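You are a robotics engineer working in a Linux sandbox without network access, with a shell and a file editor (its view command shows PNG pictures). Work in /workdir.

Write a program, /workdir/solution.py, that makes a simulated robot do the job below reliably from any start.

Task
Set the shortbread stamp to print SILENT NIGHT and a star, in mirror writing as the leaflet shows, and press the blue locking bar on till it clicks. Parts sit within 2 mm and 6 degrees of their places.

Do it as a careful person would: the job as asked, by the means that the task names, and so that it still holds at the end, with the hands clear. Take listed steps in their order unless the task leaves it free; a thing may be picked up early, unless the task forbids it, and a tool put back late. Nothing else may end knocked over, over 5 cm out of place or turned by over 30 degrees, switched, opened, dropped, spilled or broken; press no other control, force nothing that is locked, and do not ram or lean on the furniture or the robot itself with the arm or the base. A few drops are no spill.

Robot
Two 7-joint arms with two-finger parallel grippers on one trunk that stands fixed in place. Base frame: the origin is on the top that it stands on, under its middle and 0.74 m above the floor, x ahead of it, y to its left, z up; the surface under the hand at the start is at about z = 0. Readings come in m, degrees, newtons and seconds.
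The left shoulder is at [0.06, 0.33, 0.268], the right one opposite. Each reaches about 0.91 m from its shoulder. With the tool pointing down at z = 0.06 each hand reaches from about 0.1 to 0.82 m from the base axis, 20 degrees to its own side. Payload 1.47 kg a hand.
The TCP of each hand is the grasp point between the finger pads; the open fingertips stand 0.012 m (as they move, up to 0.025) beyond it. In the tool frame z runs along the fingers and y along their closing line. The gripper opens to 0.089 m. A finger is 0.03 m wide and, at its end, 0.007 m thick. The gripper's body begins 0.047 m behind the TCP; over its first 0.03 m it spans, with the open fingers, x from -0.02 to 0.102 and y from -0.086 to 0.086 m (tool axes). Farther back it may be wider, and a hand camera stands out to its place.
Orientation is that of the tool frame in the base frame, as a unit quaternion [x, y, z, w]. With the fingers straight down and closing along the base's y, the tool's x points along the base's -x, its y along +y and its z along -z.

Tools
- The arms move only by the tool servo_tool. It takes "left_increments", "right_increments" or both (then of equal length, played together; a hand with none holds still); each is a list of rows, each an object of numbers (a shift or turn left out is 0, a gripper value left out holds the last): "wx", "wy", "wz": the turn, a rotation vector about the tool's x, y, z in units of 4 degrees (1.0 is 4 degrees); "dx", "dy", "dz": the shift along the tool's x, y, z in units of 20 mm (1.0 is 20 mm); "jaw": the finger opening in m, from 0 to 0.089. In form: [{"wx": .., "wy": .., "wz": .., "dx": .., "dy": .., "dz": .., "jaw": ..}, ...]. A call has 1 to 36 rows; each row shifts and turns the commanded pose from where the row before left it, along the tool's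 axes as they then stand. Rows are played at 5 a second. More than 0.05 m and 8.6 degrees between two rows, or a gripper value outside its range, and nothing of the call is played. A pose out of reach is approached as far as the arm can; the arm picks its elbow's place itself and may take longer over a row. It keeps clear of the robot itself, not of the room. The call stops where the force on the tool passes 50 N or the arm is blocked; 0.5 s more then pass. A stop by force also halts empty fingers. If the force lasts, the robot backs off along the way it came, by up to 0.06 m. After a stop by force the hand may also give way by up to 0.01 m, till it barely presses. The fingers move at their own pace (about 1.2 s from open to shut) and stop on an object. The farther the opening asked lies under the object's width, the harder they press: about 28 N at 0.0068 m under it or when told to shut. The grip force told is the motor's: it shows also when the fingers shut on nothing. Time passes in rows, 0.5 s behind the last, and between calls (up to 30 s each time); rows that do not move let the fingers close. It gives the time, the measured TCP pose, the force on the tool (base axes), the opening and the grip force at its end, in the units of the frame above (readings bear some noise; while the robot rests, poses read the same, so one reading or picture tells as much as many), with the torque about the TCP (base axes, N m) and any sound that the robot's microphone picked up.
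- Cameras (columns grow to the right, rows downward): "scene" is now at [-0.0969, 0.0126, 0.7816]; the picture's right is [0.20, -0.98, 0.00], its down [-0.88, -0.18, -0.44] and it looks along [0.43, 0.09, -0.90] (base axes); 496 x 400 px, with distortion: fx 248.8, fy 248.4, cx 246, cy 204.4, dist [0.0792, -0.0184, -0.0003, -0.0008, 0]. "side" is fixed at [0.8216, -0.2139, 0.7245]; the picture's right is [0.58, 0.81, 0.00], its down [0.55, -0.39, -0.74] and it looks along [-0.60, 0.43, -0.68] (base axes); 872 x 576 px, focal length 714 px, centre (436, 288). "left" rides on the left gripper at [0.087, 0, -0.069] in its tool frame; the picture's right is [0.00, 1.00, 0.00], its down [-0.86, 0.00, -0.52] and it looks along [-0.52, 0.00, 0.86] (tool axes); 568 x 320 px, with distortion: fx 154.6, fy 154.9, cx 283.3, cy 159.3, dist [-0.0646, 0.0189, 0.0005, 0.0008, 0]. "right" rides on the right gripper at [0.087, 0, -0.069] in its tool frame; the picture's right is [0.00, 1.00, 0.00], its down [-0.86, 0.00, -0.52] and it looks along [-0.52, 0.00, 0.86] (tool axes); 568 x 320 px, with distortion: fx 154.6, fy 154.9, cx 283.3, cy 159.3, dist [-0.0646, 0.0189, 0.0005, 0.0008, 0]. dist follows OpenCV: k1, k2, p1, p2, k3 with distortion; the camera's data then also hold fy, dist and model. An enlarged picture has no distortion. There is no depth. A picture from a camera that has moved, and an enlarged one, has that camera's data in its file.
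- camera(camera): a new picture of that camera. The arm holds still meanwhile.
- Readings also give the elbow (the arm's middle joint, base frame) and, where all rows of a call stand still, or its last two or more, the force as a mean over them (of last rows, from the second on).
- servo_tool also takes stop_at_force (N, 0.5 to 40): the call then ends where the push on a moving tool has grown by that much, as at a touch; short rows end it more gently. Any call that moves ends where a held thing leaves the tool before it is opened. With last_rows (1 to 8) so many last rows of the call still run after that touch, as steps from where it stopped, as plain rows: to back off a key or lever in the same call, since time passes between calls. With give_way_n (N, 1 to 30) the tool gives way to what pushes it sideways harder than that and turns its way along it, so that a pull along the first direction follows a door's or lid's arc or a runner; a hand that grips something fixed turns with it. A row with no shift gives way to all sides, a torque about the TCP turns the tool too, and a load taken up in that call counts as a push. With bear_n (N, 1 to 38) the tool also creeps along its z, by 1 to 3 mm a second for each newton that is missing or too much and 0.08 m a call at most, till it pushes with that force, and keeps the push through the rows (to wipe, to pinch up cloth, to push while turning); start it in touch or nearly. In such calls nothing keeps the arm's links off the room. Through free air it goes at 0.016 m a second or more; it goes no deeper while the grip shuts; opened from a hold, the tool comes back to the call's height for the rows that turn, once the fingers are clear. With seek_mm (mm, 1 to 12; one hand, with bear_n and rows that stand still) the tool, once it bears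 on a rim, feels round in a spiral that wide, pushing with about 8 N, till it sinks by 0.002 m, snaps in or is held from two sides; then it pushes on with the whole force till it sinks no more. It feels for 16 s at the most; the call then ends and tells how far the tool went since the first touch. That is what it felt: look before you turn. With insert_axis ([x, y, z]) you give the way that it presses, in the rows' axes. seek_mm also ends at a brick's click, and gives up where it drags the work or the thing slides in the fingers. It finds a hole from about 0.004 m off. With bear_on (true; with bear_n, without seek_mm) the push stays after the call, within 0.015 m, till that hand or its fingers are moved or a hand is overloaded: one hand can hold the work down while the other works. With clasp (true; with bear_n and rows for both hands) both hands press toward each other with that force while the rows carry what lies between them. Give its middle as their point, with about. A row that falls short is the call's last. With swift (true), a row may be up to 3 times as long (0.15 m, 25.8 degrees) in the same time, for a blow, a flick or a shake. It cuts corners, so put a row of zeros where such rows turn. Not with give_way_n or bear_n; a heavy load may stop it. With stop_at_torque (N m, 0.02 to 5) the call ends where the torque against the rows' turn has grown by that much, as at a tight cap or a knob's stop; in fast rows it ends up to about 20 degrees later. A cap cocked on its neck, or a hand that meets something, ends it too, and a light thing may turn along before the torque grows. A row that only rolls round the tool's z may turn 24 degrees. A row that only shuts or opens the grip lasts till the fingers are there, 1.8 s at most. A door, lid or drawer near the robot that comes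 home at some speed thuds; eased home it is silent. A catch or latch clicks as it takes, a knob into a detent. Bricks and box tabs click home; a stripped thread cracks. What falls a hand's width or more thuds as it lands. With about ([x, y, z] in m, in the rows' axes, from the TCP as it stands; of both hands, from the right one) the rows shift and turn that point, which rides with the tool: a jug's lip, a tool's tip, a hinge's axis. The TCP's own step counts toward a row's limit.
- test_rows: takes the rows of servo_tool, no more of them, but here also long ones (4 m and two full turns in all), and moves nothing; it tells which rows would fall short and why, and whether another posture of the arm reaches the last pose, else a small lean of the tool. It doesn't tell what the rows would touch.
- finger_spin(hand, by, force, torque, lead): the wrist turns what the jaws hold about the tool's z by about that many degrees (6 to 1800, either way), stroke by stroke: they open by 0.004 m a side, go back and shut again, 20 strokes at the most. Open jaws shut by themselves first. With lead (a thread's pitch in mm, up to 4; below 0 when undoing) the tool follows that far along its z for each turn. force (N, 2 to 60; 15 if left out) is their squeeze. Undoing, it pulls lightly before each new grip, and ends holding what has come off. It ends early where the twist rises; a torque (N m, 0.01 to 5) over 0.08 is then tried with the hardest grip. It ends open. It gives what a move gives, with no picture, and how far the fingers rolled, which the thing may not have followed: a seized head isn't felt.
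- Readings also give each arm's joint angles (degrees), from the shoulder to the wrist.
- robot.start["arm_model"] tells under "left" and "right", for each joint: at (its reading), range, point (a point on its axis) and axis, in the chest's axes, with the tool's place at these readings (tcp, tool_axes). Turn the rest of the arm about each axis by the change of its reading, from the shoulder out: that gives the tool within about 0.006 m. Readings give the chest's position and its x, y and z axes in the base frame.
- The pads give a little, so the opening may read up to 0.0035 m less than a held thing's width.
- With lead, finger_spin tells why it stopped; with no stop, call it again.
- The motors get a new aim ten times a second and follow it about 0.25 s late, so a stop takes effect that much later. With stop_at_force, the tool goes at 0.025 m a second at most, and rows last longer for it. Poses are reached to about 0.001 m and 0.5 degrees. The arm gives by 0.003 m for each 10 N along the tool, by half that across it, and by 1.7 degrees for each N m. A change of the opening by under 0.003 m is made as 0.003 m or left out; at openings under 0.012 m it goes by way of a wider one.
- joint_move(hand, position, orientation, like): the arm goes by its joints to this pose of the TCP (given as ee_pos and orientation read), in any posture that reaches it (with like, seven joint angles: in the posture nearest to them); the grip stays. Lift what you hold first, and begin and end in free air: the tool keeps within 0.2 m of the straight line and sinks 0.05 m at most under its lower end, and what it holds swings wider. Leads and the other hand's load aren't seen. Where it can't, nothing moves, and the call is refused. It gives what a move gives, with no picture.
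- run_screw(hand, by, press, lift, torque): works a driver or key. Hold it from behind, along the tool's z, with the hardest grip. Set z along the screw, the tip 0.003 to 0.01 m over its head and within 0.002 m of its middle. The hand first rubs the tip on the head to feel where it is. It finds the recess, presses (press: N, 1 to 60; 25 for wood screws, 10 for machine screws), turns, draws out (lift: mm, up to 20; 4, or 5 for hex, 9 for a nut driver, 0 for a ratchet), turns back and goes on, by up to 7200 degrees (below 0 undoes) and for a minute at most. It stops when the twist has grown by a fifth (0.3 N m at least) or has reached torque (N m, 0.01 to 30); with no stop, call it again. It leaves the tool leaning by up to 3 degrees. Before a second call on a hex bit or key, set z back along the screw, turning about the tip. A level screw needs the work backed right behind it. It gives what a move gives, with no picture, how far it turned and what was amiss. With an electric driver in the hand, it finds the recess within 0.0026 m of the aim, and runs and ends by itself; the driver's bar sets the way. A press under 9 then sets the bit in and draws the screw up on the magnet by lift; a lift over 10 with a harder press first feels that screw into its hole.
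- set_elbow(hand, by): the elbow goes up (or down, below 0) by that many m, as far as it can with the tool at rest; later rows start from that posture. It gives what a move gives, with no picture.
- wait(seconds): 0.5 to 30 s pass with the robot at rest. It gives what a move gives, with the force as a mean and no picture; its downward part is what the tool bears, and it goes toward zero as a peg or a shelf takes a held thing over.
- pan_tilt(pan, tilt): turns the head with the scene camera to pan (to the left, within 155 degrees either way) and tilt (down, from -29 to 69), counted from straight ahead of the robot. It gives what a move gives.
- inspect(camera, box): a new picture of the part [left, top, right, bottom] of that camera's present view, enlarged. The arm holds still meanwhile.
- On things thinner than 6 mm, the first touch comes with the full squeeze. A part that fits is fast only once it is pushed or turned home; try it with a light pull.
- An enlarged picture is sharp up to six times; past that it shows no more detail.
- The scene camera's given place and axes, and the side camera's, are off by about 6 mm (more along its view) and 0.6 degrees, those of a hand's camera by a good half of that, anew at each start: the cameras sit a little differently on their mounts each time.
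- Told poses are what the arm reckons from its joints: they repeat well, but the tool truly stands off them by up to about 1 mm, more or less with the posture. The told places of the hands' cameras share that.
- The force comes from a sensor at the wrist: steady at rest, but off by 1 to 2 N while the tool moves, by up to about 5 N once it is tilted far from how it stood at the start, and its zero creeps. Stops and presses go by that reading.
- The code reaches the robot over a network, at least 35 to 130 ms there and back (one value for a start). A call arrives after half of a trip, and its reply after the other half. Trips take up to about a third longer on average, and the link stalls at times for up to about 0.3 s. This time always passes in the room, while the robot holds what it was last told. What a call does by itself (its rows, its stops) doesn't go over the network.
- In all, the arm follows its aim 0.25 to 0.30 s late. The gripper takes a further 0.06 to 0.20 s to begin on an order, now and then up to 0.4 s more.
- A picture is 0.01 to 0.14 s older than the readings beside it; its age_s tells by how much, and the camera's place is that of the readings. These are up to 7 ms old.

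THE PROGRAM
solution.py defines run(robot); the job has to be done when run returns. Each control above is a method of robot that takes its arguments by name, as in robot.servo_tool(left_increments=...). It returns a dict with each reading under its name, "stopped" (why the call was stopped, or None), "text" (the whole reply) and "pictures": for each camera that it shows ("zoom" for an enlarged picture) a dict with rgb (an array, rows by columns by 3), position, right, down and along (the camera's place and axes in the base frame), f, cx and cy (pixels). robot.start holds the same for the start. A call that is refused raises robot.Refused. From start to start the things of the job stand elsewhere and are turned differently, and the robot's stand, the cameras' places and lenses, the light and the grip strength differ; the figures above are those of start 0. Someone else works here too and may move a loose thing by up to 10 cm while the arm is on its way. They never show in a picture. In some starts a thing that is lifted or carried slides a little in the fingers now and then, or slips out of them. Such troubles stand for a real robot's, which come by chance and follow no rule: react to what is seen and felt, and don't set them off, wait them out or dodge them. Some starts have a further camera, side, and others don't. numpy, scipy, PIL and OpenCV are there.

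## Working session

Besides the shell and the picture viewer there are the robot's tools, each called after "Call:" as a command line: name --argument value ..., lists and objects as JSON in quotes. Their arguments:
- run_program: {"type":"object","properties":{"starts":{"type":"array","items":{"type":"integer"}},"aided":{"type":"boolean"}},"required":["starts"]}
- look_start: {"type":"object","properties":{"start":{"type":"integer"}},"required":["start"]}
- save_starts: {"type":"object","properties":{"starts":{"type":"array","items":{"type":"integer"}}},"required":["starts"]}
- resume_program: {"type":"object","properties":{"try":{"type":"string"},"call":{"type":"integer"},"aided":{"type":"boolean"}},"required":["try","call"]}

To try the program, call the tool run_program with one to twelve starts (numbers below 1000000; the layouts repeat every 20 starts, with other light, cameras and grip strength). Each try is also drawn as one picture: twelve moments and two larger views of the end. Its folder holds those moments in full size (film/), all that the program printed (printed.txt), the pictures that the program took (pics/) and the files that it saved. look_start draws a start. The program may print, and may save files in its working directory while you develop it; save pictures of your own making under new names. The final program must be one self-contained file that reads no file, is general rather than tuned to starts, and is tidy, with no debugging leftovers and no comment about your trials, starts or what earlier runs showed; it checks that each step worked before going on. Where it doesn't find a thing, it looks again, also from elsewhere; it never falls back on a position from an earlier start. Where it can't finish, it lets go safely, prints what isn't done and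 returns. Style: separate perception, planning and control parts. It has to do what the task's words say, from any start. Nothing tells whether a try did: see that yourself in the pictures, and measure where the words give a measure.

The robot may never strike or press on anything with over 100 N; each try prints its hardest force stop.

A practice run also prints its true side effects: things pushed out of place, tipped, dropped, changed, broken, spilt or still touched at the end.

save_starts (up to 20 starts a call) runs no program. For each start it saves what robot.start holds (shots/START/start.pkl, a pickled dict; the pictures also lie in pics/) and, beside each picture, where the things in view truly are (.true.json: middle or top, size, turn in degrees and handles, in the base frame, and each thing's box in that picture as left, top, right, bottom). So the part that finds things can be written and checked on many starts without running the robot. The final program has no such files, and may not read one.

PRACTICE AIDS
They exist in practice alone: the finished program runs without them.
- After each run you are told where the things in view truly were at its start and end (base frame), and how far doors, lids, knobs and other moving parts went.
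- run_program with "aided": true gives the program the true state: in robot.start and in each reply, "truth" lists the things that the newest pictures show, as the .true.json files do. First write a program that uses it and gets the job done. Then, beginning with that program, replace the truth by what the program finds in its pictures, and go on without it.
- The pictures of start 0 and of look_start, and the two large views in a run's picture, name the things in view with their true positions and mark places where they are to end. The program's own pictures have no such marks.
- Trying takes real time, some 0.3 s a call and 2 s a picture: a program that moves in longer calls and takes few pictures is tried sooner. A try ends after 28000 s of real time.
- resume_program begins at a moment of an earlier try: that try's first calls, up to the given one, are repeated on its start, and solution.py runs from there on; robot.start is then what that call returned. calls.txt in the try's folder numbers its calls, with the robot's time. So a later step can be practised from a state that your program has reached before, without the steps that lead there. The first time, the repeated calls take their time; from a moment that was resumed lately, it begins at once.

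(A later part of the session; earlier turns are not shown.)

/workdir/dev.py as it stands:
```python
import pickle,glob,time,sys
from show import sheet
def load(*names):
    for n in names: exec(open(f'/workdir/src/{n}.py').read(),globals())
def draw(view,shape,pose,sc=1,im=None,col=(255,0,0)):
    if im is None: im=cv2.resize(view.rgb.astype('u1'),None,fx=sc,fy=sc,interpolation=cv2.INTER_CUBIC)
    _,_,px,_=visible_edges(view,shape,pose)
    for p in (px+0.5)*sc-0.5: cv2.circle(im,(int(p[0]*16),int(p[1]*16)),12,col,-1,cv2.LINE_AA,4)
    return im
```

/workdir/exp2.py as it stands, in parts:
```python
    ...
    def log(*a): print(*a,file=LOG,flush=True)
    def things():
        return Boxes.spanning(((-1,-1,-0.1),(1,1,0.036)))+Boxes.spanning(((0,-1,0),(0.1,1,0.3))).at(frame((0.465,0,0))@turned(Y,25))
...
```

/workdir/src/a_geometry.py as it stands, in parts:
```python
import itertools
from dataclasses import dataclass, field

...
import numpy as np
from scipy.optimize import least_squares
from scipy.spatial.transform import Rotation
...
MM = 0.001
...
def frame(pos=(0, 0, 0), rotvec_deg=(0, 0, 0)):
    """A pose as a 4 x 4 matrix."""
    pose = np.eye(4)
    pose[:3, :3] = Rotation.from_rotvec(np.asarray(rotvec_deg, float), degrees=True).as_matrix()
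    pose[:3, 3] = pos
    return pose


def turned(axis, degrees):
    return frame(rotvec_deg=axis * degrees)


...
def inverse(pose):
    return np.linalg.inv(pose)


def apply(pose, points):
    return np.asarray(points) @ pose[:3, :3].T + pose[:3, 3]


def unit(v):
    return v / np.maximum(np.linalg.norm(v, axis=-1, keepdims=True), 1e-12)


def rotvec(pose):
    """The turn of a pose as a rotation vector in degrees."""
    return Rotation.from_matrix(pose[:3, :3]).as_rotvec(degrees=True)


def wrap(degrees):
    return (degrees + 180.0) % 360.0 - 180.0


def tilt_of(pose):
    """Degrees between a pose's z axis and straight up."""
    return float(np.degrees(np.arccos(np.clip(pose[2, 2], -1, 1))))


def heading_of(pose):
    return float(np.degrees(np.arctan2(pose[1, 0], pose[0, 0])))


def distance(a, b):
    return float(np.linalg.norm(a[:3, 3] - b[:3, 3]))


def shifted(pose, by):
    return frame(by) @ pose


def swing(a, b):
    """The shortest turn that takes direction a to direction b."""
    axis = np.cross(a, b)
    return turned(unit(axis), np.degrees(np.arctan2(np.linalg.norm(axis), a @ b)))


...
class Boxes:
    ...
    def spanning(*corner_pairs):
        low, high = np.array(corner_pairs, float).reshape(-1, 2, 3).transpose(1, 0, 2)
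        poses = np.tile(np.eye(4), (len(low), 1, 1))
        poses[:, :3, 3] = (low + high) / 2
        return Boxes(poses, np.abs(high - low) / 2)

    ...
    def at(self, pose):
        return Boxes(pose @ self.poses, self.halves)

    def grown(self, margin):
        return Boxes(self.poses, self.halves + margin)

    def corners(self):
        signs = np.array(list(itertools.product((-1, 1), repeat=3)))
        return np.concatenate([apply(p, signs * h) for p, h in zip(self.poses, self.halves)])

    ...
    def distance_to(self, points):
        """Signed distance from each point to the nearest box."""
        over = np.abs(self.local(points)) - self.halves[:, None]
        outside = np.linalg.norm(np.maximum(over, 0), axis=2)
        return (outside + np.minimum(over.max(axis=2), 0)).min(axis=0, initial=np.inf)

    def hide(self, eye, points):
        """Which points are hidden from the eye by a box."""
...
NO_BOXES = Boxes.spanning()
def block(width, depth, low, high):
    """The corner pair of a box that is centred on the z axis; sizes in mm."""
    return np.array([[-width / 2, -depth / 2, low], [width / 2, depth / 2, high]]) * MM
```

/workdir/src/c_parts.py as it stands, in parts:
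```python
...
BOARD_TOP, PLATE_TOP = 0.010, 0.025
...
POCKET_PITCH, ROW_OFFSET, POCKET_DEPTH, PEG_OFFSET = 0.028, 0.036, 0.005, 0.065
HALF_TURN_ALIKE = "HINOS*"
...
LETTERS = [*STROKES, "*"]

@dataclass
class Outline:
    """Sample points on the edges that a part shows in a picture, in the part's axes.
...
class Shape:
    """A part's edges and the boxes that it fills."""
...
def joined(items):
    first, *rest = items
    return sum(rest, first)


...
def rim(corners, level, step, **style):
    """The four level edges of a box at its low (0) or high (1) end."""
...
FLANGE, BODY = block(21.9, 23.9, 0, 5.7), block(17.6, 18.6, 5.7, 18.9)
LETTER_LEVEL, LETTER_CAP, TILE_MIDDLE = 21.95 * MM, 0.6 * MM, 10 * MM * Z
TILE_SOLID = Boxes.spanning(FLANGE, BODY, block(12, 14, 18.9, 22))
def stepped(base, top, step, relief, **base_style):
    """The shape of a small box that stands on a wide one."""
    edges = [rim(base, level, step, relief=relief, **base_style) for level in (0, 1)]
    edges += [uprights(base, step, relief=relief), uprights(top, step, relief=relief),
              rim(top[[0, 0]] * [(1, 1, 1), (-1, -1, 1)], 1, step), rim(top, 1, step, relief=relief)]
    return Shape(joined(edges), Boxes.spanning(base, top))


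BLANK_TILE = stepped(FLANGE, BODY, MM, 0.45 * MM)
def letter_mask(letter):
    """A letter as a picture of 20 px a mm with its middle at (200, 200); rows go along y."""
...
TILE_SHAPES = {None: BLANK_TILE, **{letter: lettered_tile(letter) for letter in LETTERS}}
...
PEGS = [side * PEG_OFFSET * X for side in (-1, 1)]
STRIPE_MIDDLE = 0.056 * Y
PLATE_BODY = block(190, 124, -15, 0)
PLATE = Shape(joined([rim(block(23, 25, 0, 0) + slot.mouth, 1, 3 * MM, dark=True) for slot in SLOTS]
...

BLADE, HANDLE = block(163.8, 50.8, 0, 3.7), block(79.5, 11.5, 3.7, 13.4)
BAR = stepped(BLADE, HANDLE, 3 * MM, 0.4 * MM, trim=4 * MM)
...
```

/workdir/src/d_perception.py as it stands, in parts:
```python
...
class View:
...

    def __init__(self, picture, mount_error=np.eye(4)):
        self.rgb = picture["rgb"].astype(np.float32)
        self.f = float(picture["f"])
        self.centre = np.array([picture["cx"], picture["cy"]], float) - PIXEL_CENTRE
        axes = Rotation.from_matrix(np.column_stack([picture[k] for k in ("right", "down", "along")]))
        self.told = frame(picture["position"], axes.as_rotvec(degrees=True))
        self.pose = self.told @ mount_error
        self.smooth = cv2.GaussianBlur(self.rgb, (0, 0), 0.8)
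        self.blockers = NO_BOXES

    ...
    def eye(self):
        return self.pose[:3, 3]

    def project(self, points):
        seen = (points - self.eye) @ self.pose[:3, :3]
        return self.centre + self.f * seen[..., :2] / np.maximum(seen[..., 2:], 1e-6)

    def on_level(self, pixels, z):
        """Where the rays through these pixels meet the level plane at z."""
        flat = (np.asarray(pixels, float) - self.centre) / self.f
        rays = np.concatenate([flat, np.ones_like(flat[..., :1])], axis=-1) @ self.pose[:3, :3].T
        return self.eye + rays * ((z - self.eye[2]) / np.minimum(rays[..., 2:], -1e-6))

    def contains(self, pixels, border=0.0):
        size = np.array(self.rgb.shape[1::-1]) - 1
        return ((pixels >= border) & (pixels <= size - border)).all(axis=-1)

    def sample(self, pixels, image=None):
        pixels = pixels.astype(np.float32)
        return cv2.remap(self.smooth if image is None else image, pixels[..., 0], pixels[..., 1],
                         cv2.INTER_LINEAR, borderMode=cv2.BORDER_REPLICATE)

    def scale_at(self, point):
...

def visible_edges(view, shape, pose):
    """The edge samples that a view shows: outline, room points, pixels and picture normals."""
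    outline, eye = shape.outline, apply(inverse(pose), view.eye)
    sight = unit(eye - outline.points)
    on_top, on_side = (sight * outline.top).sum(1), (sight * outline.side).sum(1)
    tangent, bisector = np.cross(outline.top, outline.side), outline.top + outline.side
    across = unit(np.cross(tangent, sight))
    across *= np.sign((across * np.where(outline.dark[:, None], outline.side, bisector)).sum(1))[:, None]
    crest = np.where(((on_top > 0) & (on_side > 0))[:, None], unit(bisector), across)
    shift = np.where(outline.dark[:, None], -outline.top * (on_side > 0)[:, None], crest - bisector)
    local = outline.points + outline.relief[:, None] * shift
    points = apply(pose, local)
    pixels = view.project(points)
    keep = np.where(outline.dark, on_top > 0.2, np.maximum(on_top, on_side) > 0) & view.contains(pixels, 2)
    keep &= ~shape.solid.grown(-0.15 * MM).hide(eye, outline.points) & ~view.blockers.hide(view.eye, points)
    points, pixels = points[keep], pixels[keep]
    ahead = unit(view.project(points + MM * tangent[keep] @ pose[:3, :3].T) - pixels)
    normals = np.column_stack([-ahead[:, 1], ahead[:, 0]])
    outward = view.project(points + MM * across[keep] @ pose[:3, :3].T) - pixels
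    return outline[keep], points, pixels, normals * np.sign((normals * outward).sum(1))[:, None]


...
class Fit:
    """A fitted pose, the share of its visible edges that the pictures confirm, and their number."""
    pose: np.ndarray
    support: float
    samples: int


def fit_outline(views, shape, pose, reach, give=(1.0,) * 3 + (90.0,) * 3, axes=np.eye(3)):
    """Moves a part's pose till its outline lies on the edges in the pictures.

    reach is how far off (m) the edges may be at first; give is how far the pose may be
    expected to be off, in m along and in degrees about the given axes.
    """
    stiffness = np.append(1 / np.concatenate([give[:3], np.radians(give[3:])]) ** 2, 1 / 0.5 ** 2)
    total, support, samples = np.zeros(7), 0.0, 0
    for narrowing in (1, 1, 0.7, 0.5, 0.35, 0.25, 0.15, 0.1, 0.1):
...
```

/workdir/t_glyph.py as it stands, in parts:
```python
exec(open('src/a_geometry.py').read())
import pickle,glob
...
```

```bash
cd /workdir && python3 - <<'E'
s=open('src/c_parts.py').read()
old=s[s.index("PLATE_BODY ="):s.index("BLADE, HANDLE =")]
new='''PLATE_BODY = block(189.9, 123.9, -15, 0)
PLATE_SOLID = Boxes.spanning(PLATE_BODY, *[block(7, 7, 0, 12) + peg for peg in PEGS])


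def plate_shape(filled=()):
    """The plate with the rims of its open pockets; the tiles in the others only hide things."""
    edges = [rim(PLATE_BODY, 1, 4 * MM, trim=7 * MM),
             rim(block(163.1, 5.85, 0, 0) + STRIPE_MIDDLE, 1, 3 * MM, dark=True)]
    edges += [rim(block(22.9, 24.85, 0, 0) + slot.mouth, 1, 3 * MM, dark=True)
              for slot in SLOTS if slot not in filled]
    return Shape(joined(edges), joined([PLATE_SOLID] + [TILE_SOLID.at(slot.seat) for slot in filled]))


'''
s=s.replace(old,new)
s+='''BAR_SEAT = frame((FLANGE[1, 2] - POCKET_DEPTH) * Z)


@dataclass(eq=False)
class Tile:
    """A loose tile: the pose of the middle of its foot, and its letter if that can be seen."""
    pose: np.ndarray
    letter: str = None

    @property
    def middle(self):
        return apply(self.pose, TILE_MIDDLE)

    @property
    def upright(self):
        return tilt_of(self.pose) < 1


TABLE = Boxes.spanning(((-1, -1, -0.1), (1, 1, 0)))
BEYOND_THE_WORK = Boxes.spanning(((0.44, -1, 0), (1, 1, 0.17)), ((0.55, -1, 0), (1, 1, 0.28)))


@dataclass
class Scene:
    """What is known about the things on the table."""
    plate: np.ndarray = None
    bar: np.ndarray = None
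    board: Boxes = field(default_factory=Boxes.spanning)
    leaflet: Boxes = field(default_factory=lambda: BEYOND_THE_WORK)
    clutter: Boxes = field(default_factory=Boxes.spanning)
    tiles: list = field(default_factory=list)
    filled: set = field(default_factory=set)

    def stamp(self):
        return plate_shape(self.filled).solid.at(self.plate)

    def standing(self, but=None):
        """All that stands on the table or the board, but for one tile."""
        solids = [self.leaflet, self.clutter] + [TILE_SOLID.at(t.pose) for t in self.tiles if t is not but]
        solids += [] if self.plate is None else [self.stamp()]
        solids += [] if self.bar is None else [BAR.solid.at(self.bar)]
        return joined(solids)

    def solids(self, but=None):
        return TABLE + self.board + self.standing(but)

    def level_under(self, point):
        """The height of the surface that bears a thing whose middle is at this point."""
        for solid, top in ((Boxes.spanning(PLATE_BODY).at(self.plate), PLATE_TOP), (self.board, BOARD_TOP)):
            if solid.distance_to(np.array([[*point[:2], top]]))[0] < 1.5 * MM:
                return top
        return 0.0
'''
open('src/c_parts.py','w').write(s)

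s=open('src/d_perception.py').read()
s=s.replace('''    def __init__(self, picture, mount_error=np.eye(4)):
        self.rgb = picture["rgb"].astype(np.float32)
''','''    def __init__(self, picture, mount_error=np.eye(4), white=1.0):
        self.rgb = (picture["rgb"] / white).astype(np.float32)
''')
old=s[s.index("    def on_level(self"):s.index("    def contains(")]
s=s.replace(old,"")
s=s.replace('''    def sample(self, pixels, image=None):
        pixels = pixels.astype(np.float32)
        return cv2.remap(self.smooth if image is None else image, pixels[..., 0], pixels[..., 1],
                         cv2.INTER_LINEAR, borderMode=cv2.BORDER_REPLICATE)
''','''    def sample(self, pixels):
        return cv2.remap(self.smooth, pixels.astype(np.float32), None, cv2.INTER_LINEAR,
                         borderMode=cv2.BORDER_REPLICATE)
''')
s=s.replace('''def visible_edges(''','''def slide_to_level(eye, points, level):
    """Where the lines from the eye through the points meet a level plane."""
    rays = points - eye
    return eye + rays * (level - eye[2]) / np.minimum(rays[..., 2:], -1e-3)


class Patch:
    """A rectangle in the x-y plane of a pose, redrawn from pictures taken at one place."""

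    def __init__(self, views, pose, half_sizes, step):
        self.pose, self.step, self.eye = pose, step, views[0].eye
        self.middle = np.round(np.array(half_sizes) / step).astype(int)
        x, y = np.meshgrid(*(np.arange(-n, n + 1) * step for n in self.middle))
        self.points = apply(pose, np.dstack([x, y, 0 * x]))
        self.rgb, self.seen = np.zeros(self.points.shape, np.float32), np.zeros(x.shape, bool)
        for view in views:
            pixels = view.project(self.points)
            inside = view.contains(pixels)
            self.rgb[inside | ~self.seen] = view.sample(pixels)[inside | ~self.seen]
            self.seen |= inside

    def point_at(self, pixel):
        return apply(self.pose, [*(np.asarray(pixel) - self.middle) * self.step, 0])

    def covered_by(self, boxes):
        """The mask of the pixels that these boxes cover."""
        mask, local = np.zeros(self.seen.shape, np.uint8), inverse(self.pose)
        for corners in apply(local, boxes.corners()).reshape(-1, 8, 3):
            pixels = slide_to_level(apply(local, self.eye), corners, 0)[:, :2] / self.step + self.middle
            cv2.fillConvexPoly(mask, cv2.convexHull(np.round(pixels).astype(np.int32)), 1)
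        return mask > 0

    def tints(self):
        """Green over red and blue over red, as logarithms."""
        red, green, blue = np.log(cv2.GaussianBlur(self.rgb, (0, 0), 0.8) + 6).transpose(2, 0, 1)
        return green - red, blue - red


def visible_edges(''')
s=s.replace('''    samples: int

''','''    samples: int

    @property
    def merit(self):
        return (self.support - 0.35) * self.samples

''')
s=s.replace('''def fit_outline(views, shape, pose, reach, give=(1.0,) * 3 + (90.0,) * 3, axes=np.eye(3)):''','''FREE = (1, 1, 1, 90, 90, 90)
RESTING = (1, 1, 1e-6, 1e-3, 1e-3, 90)


def best_fit(fits):
    return max(fits, key=lambda fit: fit.merit, default=None)


def fit_outline(views, shape, pose, reach, give=RESTING, axes=np.eye(3)):''')
open('src/d_perception.py','w').write(s)
s=open('src/a_geometry.py').read()
s=s.replace("        return np.concatenate([apply(p, signs * h) for p, h in zip(self.poses, self.halves)])","        offsets = (signs * self.halves[:, None]) @ self.poses[:, :3, :3].transpose(0, 2, 1)\n        return (offsets + self.poses[:, None, :3, 3]).reshape(-1, 3)\n\n    def lowest(self):\n        return self.corners()[:, 2].min()")
s=s.replace("import itertools\n","import functools\nimport itertools\n").replace("from scipy.optimize","from scipy import sparse\nfrom scipy.optimize")
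s=s.replace('''def shifted(pose, by):''','''def angle_between(a, b):
    return float(np.linalg.norm(rotvec(inverse(a) @ b)))


def shifted(pose, by):''')
s=s.replace('''@dataclass
class Boxes:''','''def levelled(pose, z):
    """The upright pose at height z with this pose's place and heading."""
    return frame([*pose[:2, 3], z]) @ turned(Z, heading_of(pose))


@dataclass
class Boxes:''')
open('src/a_geometry.py','w').write(s)
E
cat > src/e_finding.py <<'E'


# =============================================================================
# Perception: finding the board, the leaflet, the plate and the bar
# =============================================================================

LEAFLET_LEAN, LEAFLET_LENGTH = 24.0, 0.30


def table_map(views, level):
    return Patch(views, frame((0.32, 0, level)), (0.27, 0.66), MM)


def opened(mask, size):
    """The mask without its parts that are thinner than size."""
    disc = cv2.getStructuringElement(cv2.MORPH_ELLIPSE, (size, size))
    return cv2.morphologyEx(mask.astype(np.uint8), cv2.MORPH_OPEN, disc) > 0


def closed(mask, size):
    return ~opened(~mask, size)


def blobs(mask, least_area):
    """The connected parts of a mask, the largest first."""
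    _, labels, stats, _ = cv2.connectedComponentsWithStats(mask.astype(np.uint8))
    areas = stats[:, cv2.CC_STAT_AREA]
    return [labels == k for k in np.argsort(-areas) if k and areas[k] >= least_area]


def rectangle_around(points):
    """The level pose (x along its length), the length and the width of the least rectangle."""
    middle, sizes, angle = cv2.minAreaRect((points[:, :2] / MM).astype(np.float32))
    pose = frame([*np.array(middle) * MM, points[0, 2]]) @ turned(Z, angle + 90 * (sizes[1] > sizes[0]))
    return pose, max(sizes) * MM, min(sizes) * MM


def is_green(green, blue):
    return (green > 0.14) & (green > blue)


def is_blue(green, blue):
    return blue - green > 0.22


def table_tint(patch, board):
    """The tints of the table top beside the board."""
    around = patch.seen & patch.covered_by(board.grown(np.array([0.05, 0.05, 0])))
    around &= ~patch.covered_by(board.grown(4 * MM))
    return [np.median(tint[around]) for tint in patch.tints()] if around.any() else [-0.2, -0.55]


def find_board(stations):
    """The green board's box, from the pictures of one or more places."""
    patches = [table_map(views, BOARD_TOP) for views in stations]
    parts = [patch.points[blob] for patch in patches
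             for blob in blobs(opened(patch.seen & is_green(*patch.tints()), 9), 4000)]
    if not parts:
        return None
    pose, length, width = rectangle_around(np.concatenate(parts))
    return Boxes.spanning(block(length / MM - 1, width / MM - 1, -BOARD_TOP / MM, 0)).at(pose)


def find_leaflet(stations, board):
    """The leaflet that leans behind the board; if it isn't made out, a wall along the board."""
    far_edge, foot = board.corners()[:, 0].max(), []
    for views in stations:
        patch = table_map(views, 0)
        wood = table_tint(patch, board)[1]
        paper = patch.seen & (patch.tints()[1] > 0.55 * wood) & ~patch.covered_by(board.grown(3 * MM))
        paper &= patch.points[..., 0] > far_edge - 0.03
        paper &= np.abs(patch.points[..., 1] - board.poses[0, 1, 3]) < 0.38
        for blob in blobs(opened(closed(paper, 5), 35), 2500)[:1]:
            rows = np.flatnonzero(blob.any(axis=1))
            foot.append(patch.points[rows, blob[rows].argmax(axis=1), :2])
    foot = np.concatenate(foot) if foot else np.zeros((0, 2))
    slope, offset, low, high = 0.0, far_edge, -0.7, 0.7
    if len(foot) > 100:
        straight = np.abs(foot[:, 0] - np.percentile(foot[:, 0], 30)) < 0.015
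        for tolerance in (8 * MM, 3 * MM, 2 * MM):
            line = np.polyfit(foot[straight, 1], foot[straight, 0], 1)
            straight = np.abs(np.polyval(line, foot[:, 1]) - foot[:, 0]) < tolerance
            if straight.sum() < 100:
                break
        else:
            (slope, offset), low, high = line, foot[straight, 1].min() - 0.02, foot[straight, 1].max() + 0.02
    pose = frame((offset, 0, 0)) @ turned(Z, -np.degrees(np.arctan(slope))) @ turned(Y, LEAFLET_LEAN)
    return Boxes.spanning(((0, low, 0), (0.1, high, LEAFLET_LENGTH))).at(pose)


def track_plate(views, pose, filled, reach=3 * MM, give=RESTING):
    """The plate near a known pose, or None."""
    shape = plate_shape(filled)
    fit = fit_outline(views, shape, pose, reach, give)
    fit = fit_outline(views, shape, fit.pose, 1.5 * MM, give)
    return fit if fit.support > 0.6 and fit.samples > 60 else None


def find_plate(views, filled=(), give=RESTING):
    """The plate, found by its red stripe, or None."""
    patch = table_map(views, PLATE_TOP)
    green, _ = patch.tints()
    fits = []
    for blob in blobs(closed(patch.seen & (green < -0.55), 5), 200)[:8]:
        stripe, length, width = rectangle_around(patch.points[blob])
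        if 0.07 < length < 0.18 and width < 0.016:
            slack = max(0.163 - length, 0) / 2
            for turn, along in itertools.product((0, 180), {0, slack, -slack} if slack > 4 * MM else {0}):
                pose = stripe @ turned(Z, turn) @ frame(along * X - STRIPE_MIDDLE)
                fits.append(track_plate(views, pose, filled, 5 * MM, give))
    return best_fit(filter(None, fits))


def white_of(view, plate):
    """The colour that a camera gives to the plate's white."""
    colour = np.median(Patch([view], plate, (0.05, 0.015), MM).rgb, axis=(0, 1))
    return colour / colour.mean()


def find_bar(stations, scene):
    """The bar's rough pose, from its blue, or None."""
    fits = []
    for views in stations:
        patch = table_map(views, BOARD_TOP + 0.012)
        mask = patch.seen & is_blue(*patch.tints()) & ~patch.covered_by(scene.leaflet)
        for blob in blobs(opened(closed(mask, 9), 15), 3000)[:3]:
            pose, length, width = rectangle_around(patch.points[blob])
            if 0.14 < length < 0.2 and width < 0.075:
                for z in (0.012, 0.018, 0.026, 0.034, 0.042):
                    top = slide_to_level(patch.eye, pose[:3, 3], z + BLADE[1, 2])
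                    guess = levelled(shifted(pose, top - pose[:3, 3]), z)
                    fits.append(fit_outline(sum(stations, []), BAR, guess, 4 * MM, (1, 1, 4 * MM, 4, 4, 90)))
    return best_fit(fits).pose if fits else None


def track_bar(views, pose, give):
    """The bar near a known pose, or None."""
    fit = best_fit(fit_outline(views, BAR, pose, reach * MM, give) for reach in (2, 5))
    fit = fit_outline(views, BAR, fit.pose, 1.5 * MM, give)
    return fit if fit.support > 0.5 else None


# =============================================================================
# Perception: finding and reading tiles
# =============================================================================

TILE_TINT = (-0.04, -0.2)
READING_STEP, READING_RADIUS = 0.75 * MM, 12


def tile_spots(views, scene):
    """Places where something of a tile's colour and size lies, and boxes round lesser things."""
    patch = table_map(views, BOARD_TOP + 0.012)
    green, blue = patch.tints()
    wood = table_tint(patch, scene.board)
    toward_tile = np.subtract(TILE_TINT, wood)
    likeness = ((green - wood[0]) * toward_tile[0] + (blue - wood[1]) * toward_tile[1]) / (toward_tile @ toward_tile)
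    on_board = patch.covered_by(scene.board.grown(np.array([-3 * MM, -3 * MM, 0])))
    mask = (on_board | (likeness > 0.45)) & ~is_green(green, blue) & ~is_blue(green, blue)
    on_plate = patch.covered_by(Boxes.spanning(PLATE_BODY).at(scene.plate).grown(1.5 * MM))
    mask[on_plate] = ((blue < 0.5 * TILE_TINT[1]) & (green > -0.3))[on_plate]
    mask &= patch.seen & patch.covered_by(scene.board.grown(np.array([0.13, 0.13, 0])))
    seated = [TILE_SOLID.at(scene.plate @ slot.seat).grown(MM) for slot in scene.filled]
    mask &= ~patch.covered_by(joined([scene.leaflet, views[0].blockers, *seated]))
    solid, spots = opened(closed(mask, 5), 11), []
    for blob in blobs(solid, 130):
        points = patch.points[blob]
        if rectangle_around(points)[1] < 0.09:
            count = int(np.ceil(len(points) / 1150))
            order = np.argsort(apply(inverse(rectangle_around(points)[0]), points)[:, 0])
            spots += [points[part].mean(axis=0) for part in np.array_split(order, count)]
    rest = opened(mask & on_board & ~on_plate & (cv2.dilate(solid.astype(np.uint8), np.ones((9, 9))) == 0), 5)
    boxes = [NO_BOXES]
    for blob in blobs(rest, 40):
        pose, length, width = rectangle_around(slide_to_level(patch.eye, patch.points[blob], BOARD_TOP + 0.006))
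        boxes.append(Boxes.spanning(block(length / MM, width / MM, -6, 2)).at(pose))
    return spots, joined(boxes)


def normalised(rows):
    return unit(rows - rows.mean(axis=-1, keepdims=True))


@functools.cache
def letter_patterns():
    """The disc that is read, and for every letter and turn how bright it looks there."""
    x, y = np.meshgrid(*[np.arange(-READING_RADIUS, READING_RADIUS + 1)] * 2)
    disc = np.hypot(x, y) <= READING_RADIUS + 0.3
    points = np.column_stack([x[disc], y[disc], 0 * x[disc]]) * READING_STEP
    names, patterns = [], []
    for letter in LETTERS:
        blurred = cv2.GaussianBlur(255 - letter_mask(letter), (0, 0), 14)
        for turn in np.arange(0, 360, 7.5):
            columns, rows, _ = np.round(apply(turned(Z, -turn), points) / MM * 20 + 200).astype(int).T
            names.append((letter, turn))
            patterns.append(blurred[rows, columns])
    return disc, names, normalised(np.array(patterns, np.float32))


@dataclass
class Reading:
    """A letter, the tile pose that it stands for and how well it matches, up to 1."""
    letter: str
    pose: np.ndarray
    match: float


def read_letter(views, pose, slack):
    """The letter that best matches the face of a tile at about this pose."""
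    disc, names, patterns = letter_patterns()
    patch = Patch(views, pose @ frame(LETTER_LEVEL * Z), [slack + READING_RADIUS * READING_STEP] * 2, READING_STEP)
    windows = np.lib.stride_tricks.sliding_window_view(np.log(patch.rgb.mean(axis=2) + 10), disc.shape)
    matches = normalised(windows[:, :, disc]) @ patterns.T
    row, column, best = np.unravel_index(matches.argmax(), matches.shape)
    letter, turn = names[best]
    foot = patch.point_at((column + READING_RADIUS, row + READING_RADIUS)) - LETTER_LEVEL * pose[:3, 2]
    return Reading(letter, shifted(pose, foot - pose[:3, 3]) @ turned(Z, turn), float(matches.max()))


def fit_tile(views, letter, pose, reach, give=RESTING):
    """Fits a tile, trying every turn that its letter leaves open."""
    turns = {None: (0, 90), "*": (0, 45, 90, 135)}.get(letter, (0,))
    fits = [fit_outline(views, TILE_SHAPES[letter], pose @ turned(Z, turn), reach, give) for turn in turns]
    return best_fit(fit_outline(views, TILE_SHAPES[letter], fit.pose, MM, give) for fit in fits)


def upright_tile(views, spot, level):
    """The tile that stands upright on this level where the spot was seen, or None."""
    guess = slide_to_level(views[0].eye, spot, level + 0.011)
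    reading = read_letter(views, frame([*guess[:2], level]), 8 * MM)
    if reading.match < 0.7:
        return None
    fit = fit_tile(views, reading.letter, reading.pose, 2 * MM)
    return Tile(fit.pose, reading.letter) if fit.support > 0.6 else None


EDGE_DIRECTIONS, SKETCH_RADIUS, SKETCH_SLACK = 8, 20, 11


@functools.cache
def tile_sketches():
    """Turns of a tile that is seen along z, and the edge pixels that it shows in each."""
    shape, side = stepped(FLANGE, BODY, 2.2 * MM, 0), 2 * SKETCH_RADIUS + 1
    outline, turns, cells = shape.outline, [], []
    for tilt in range(0, 181, 9):
        for spin in np.linspace(0, 90, max(1, round(10 * np.sin(np.radians(tilt)))), endpoint=False):
            tipped = turned(X, tilt) @ turned(Z, spin)
            sight = tipped[2, :3]
            shown = np.maximum(outline.top @ sight, outline.side @ sight) > 0.02
            shown &= np.abs(np.cross(outline.top, outline.side) @ sight) < 0.95
            seen = outline[shown & ~shape.solid.grown(-0.15 * MM).hide(sight, outline.points)]
            for roll in range(0, 360, 9):
                turn = turned(Z, roll) @ tipped
                x, y, _ = np.round(apply(turn, seen.points - TILE_MIDDLE) / MM).astype(int).T + SKETCH_RADIUS
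                along = apply(turn, np.cross(seen.top, seen.side))
                direction = np.round(np.arctan2(-along[:, 0], along[:, 1]) / np.pi * EDGE_DIRECTIONS)
                turns.append(turn)
                cells.append(np.unique((direction.astype(int) % EDGE_DIRECTIONS * side + y) * side + x))
    starts = np.cumsum([0] + [len(c) for c in cells])
    return turns, sparse.csr_matrix((np.ones(starts[-1], np.float32), np.concatenate(cells), starts),
                                    shape=(len(turns), EDGE_DIRECTIONS * side ** 2))


def edge_maps(patch):
    """For each direction, how clearly an edge runs near each second pixel of a patch."""
    down, right = np.gradient(np.log(cv2.GaussianBlur(patch.rgb, (0, 0), 0.7) + 25), axis=(0, 1))
    xx, yy, xy = (right ** 2).mean(axis=2), (down ** 2).mean(axis=2), (right * down).mean(axis=2)
    strength, angle = np.hypot(xx - yy, 2 * xy), np.arctan2(2 * xy, xx - yy) / 2
    clear = strength / (strength + 0.022 ** 2)
    maps = [clear * np.cos(angle - np.pi * k / EDGE_DIRECTIONS) ** 12 for k in range(EDGE_DIRECTIONS)]
    return np.array([cv2.GaussianBlur(m, (0, 0), 1.3)[::2, ::2] for m in maps], np.float32)


def likely_poses(view, spot, scene, count):
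    """The poses, unlike one another, in which a tile near the spot best fits a close view."""
    turns, sketches = tile_sketches()
    facing = frame(spot) @ swing(Z, unit(view.eye - spot))
    patch = Patch([view], facing, [(SKETCH_RADIUS + SKETCH_SLACK) * MM] * 2, 0.5 * MM)
    windows = np.lib.stride_tricks.sliding_window_view(edge_maps(patch) - 0.2, [2 * SKETCH_SLACK + 1] * 2, (1, 2))
    scores = sketches @ windows.reshape(sketches.shape[1], -1)
    poses = []
    for best in np.argsort(-scores.max(axis=1))[:40 * count]:
        row, column = np.array(divmod(scores[best].argmax(), 2 * SKETCH_SLACK + 1)) - SKETCH_SLACK
        pose = facing @ frame((column * MM, row * MM, 0)) @ turns[best] @ frame(-TILE_MIDDLE)
        middle = apply(pose, TILE_MIDDLE)
        height = middle[2] - TILE_SOLID.at(pose).lowest()
        level = scene.level_under(slide_to_level(view.eye, middle, BOARD_TOP + height))
        pose = shifted(pose, slide_to_level(view.eye, middle, level + height) - middle)
        if not any(looks_alike(pose, other) for other in poses):
            poses.append(pose)
        if len(poses) == count:
            break
    return poses


def looks_alike(a, b):
    """Whether two poses of a blank tile are about the same, but for quarter turns."""
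    turn = inverse(a) @ b
    return distance(a, b) < 6 * MM and tilt_of(turn) < 15 and abs(wrap(4 * heading_of(turn))) < 4 * 15


def study_tile(views, spot, scene):
    """The tile, in whatever pose, that close views from several sides show at a spot; or None."""
    loose = (1, 1, 4 * MM, 90, 90, 90)
    guesses = [pose for view in views for pose in likely_poses(view, spot, scene, 6)]
    rough = sorted((fit_outline(views, BLANK_TILE, pose, 3 * MM, loose) for pose in guesses), key=lambda f: -f.merit)
    fit, letter = best_fit(fit_tile(views, None, f.pose, 1.5 * MM, loose) for f in rough[:3]), None
    facing = max(views, key=lambda view: unit(view.eye - fit.pose[:3, 3]) @ fit.pose[:3, 2])
    if unit(facing.eye - fit.pose[:3, 3]) @ fit.pose[:3, 2] > 0.6:
        reading = read_letter([facing], fit.pose, 2.5 * MM)
        if reading.match > 0.65:
            fit, letter = fit_tile(views, reading.letter, reading.pose, 1.5 * MM, loose), reading.letter
    if fit.support < 0.45:
        return None
    if tilt_of(fit.pose) < 6:
        level = min((0, BOARD_TOP, PLATE_TOP - POCKET_DEPTH, PLATE_TOP), key=lambda z: abs(z - fit.pose[2, 3]))
        if abs(level - fit.pose[2, 3]) < 2 * MM:
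            fit = fit_tile(views, letter, levelled(fit.pose, level), 1.5 * MM)
    return Tile(fit.pose, letter)


def track_tile(view, tile):
    """A close view's fit of a tile that is about where it was, or None."""
    pose = tile.pose
    if tile.upright and tile.letter:
        reading = read_letter([view], pose, 8 * MM)
        if reading.letter != tile.letter or reading.match < 0.6:
            return None
        pose = reading.pose
        if tile.letter in HALF_TURN_ALIKE:
            period = 45 if tile.letter == "*" else 180
            pose = pose @ turned(Z, period * round(wrap(heading_of(tile.pose) - heading_of(pose)) / period))
    if tile.upright:
        fit = fit_tile([view], tile.letter, pose, 2 * MM)
    else:
        fit = fit_outline([view], TILE_SHAPES[tile.letter], pose, 2 * MM)
    return fit if fit.support > 0.45 else None


def track_held(view, shape, tool, held):
    """The pose in the tool's axes of a part between the fingers, which may have slid down."""
    down = unit(-tool[2, :3] * (1, 0, 1))
    fits = []
    for slide, pitch in itertools.product(np.arange(0, 11, 1.5) * MM, (0, -7, 7)):
        start = tool @ shifted(frame(held[:3, 3]) @ turned(Y, pitch) @ shifted(held, -held[:3, 3]), slide * down)
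        give = (0.6 * MM, 0.6 * MM, (0.7 if slide else 0.3) * MM, 0.01, 2, 0.01)
        fit = fit_outline([view], shape, start, 1.5 * MM, give, tool[:3, :3])
        fit.support -= 0.03 * (slide > 0) + 0.03 * (pitch != 0)
        fits.append(fit)
        if len(fits) == 1 and fit.support > 0.72:
            break
    fit = max(fits, key=lambda fit: fit.support)
    return inverse(tool) @ fit.pose if fit.support > 0.4 else None


def is_seated(view, plate, slot):
    """Whether a slanting view shows the right tile, the right way up, down in its pocket."""
    seat = plate @ slot.seat
    reading = read_letter([view], seat, 3 * MM)
    period = 45 if slot.letter == "*" else 180 if slot.letter in HALF_TURN_ALIKE else 360
    turn = wrap((heading_of(reading.pose) - heading_of(seat)) * 360 / period) * period / 360
    if reading.letter != slot.letter or reading.match < 0.55 or abs(turn) > 10:
        return False
    shape = TILE_SHAPES[slot.letter]
    above_plate = Shape(shape.outline[shape.outline.points[:, 2] > BODY[0, 2] + MM], shape.solid)
    fit = fit_outline([view], above_plate, shifted(seat, reading.pose[:3, 3] - seat[:3, 3]), MM)
    return fit.support > 0.45 and distance(fit.pose, seat) < 1.7 * MM and angle_between(fit.pose, seat) < 5
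E
git init -q 2>/dev/null; python3 - <<'E'
import sys; sys.path.insert(0,'/workdir')
import dev; dev.load('a_geometry','b_robot','c_parts','d_perception','e_finding'); from dev import *
t=time.time(); letter_patterns(); print(time.time()-t); t=time.time(); a,b=tile_sketches(); print(time.time()-t,b.shape,b.nnz)
E
```

```text
0.16147875785827637
0.3794083595275879 (5280, 13448) 460921
```

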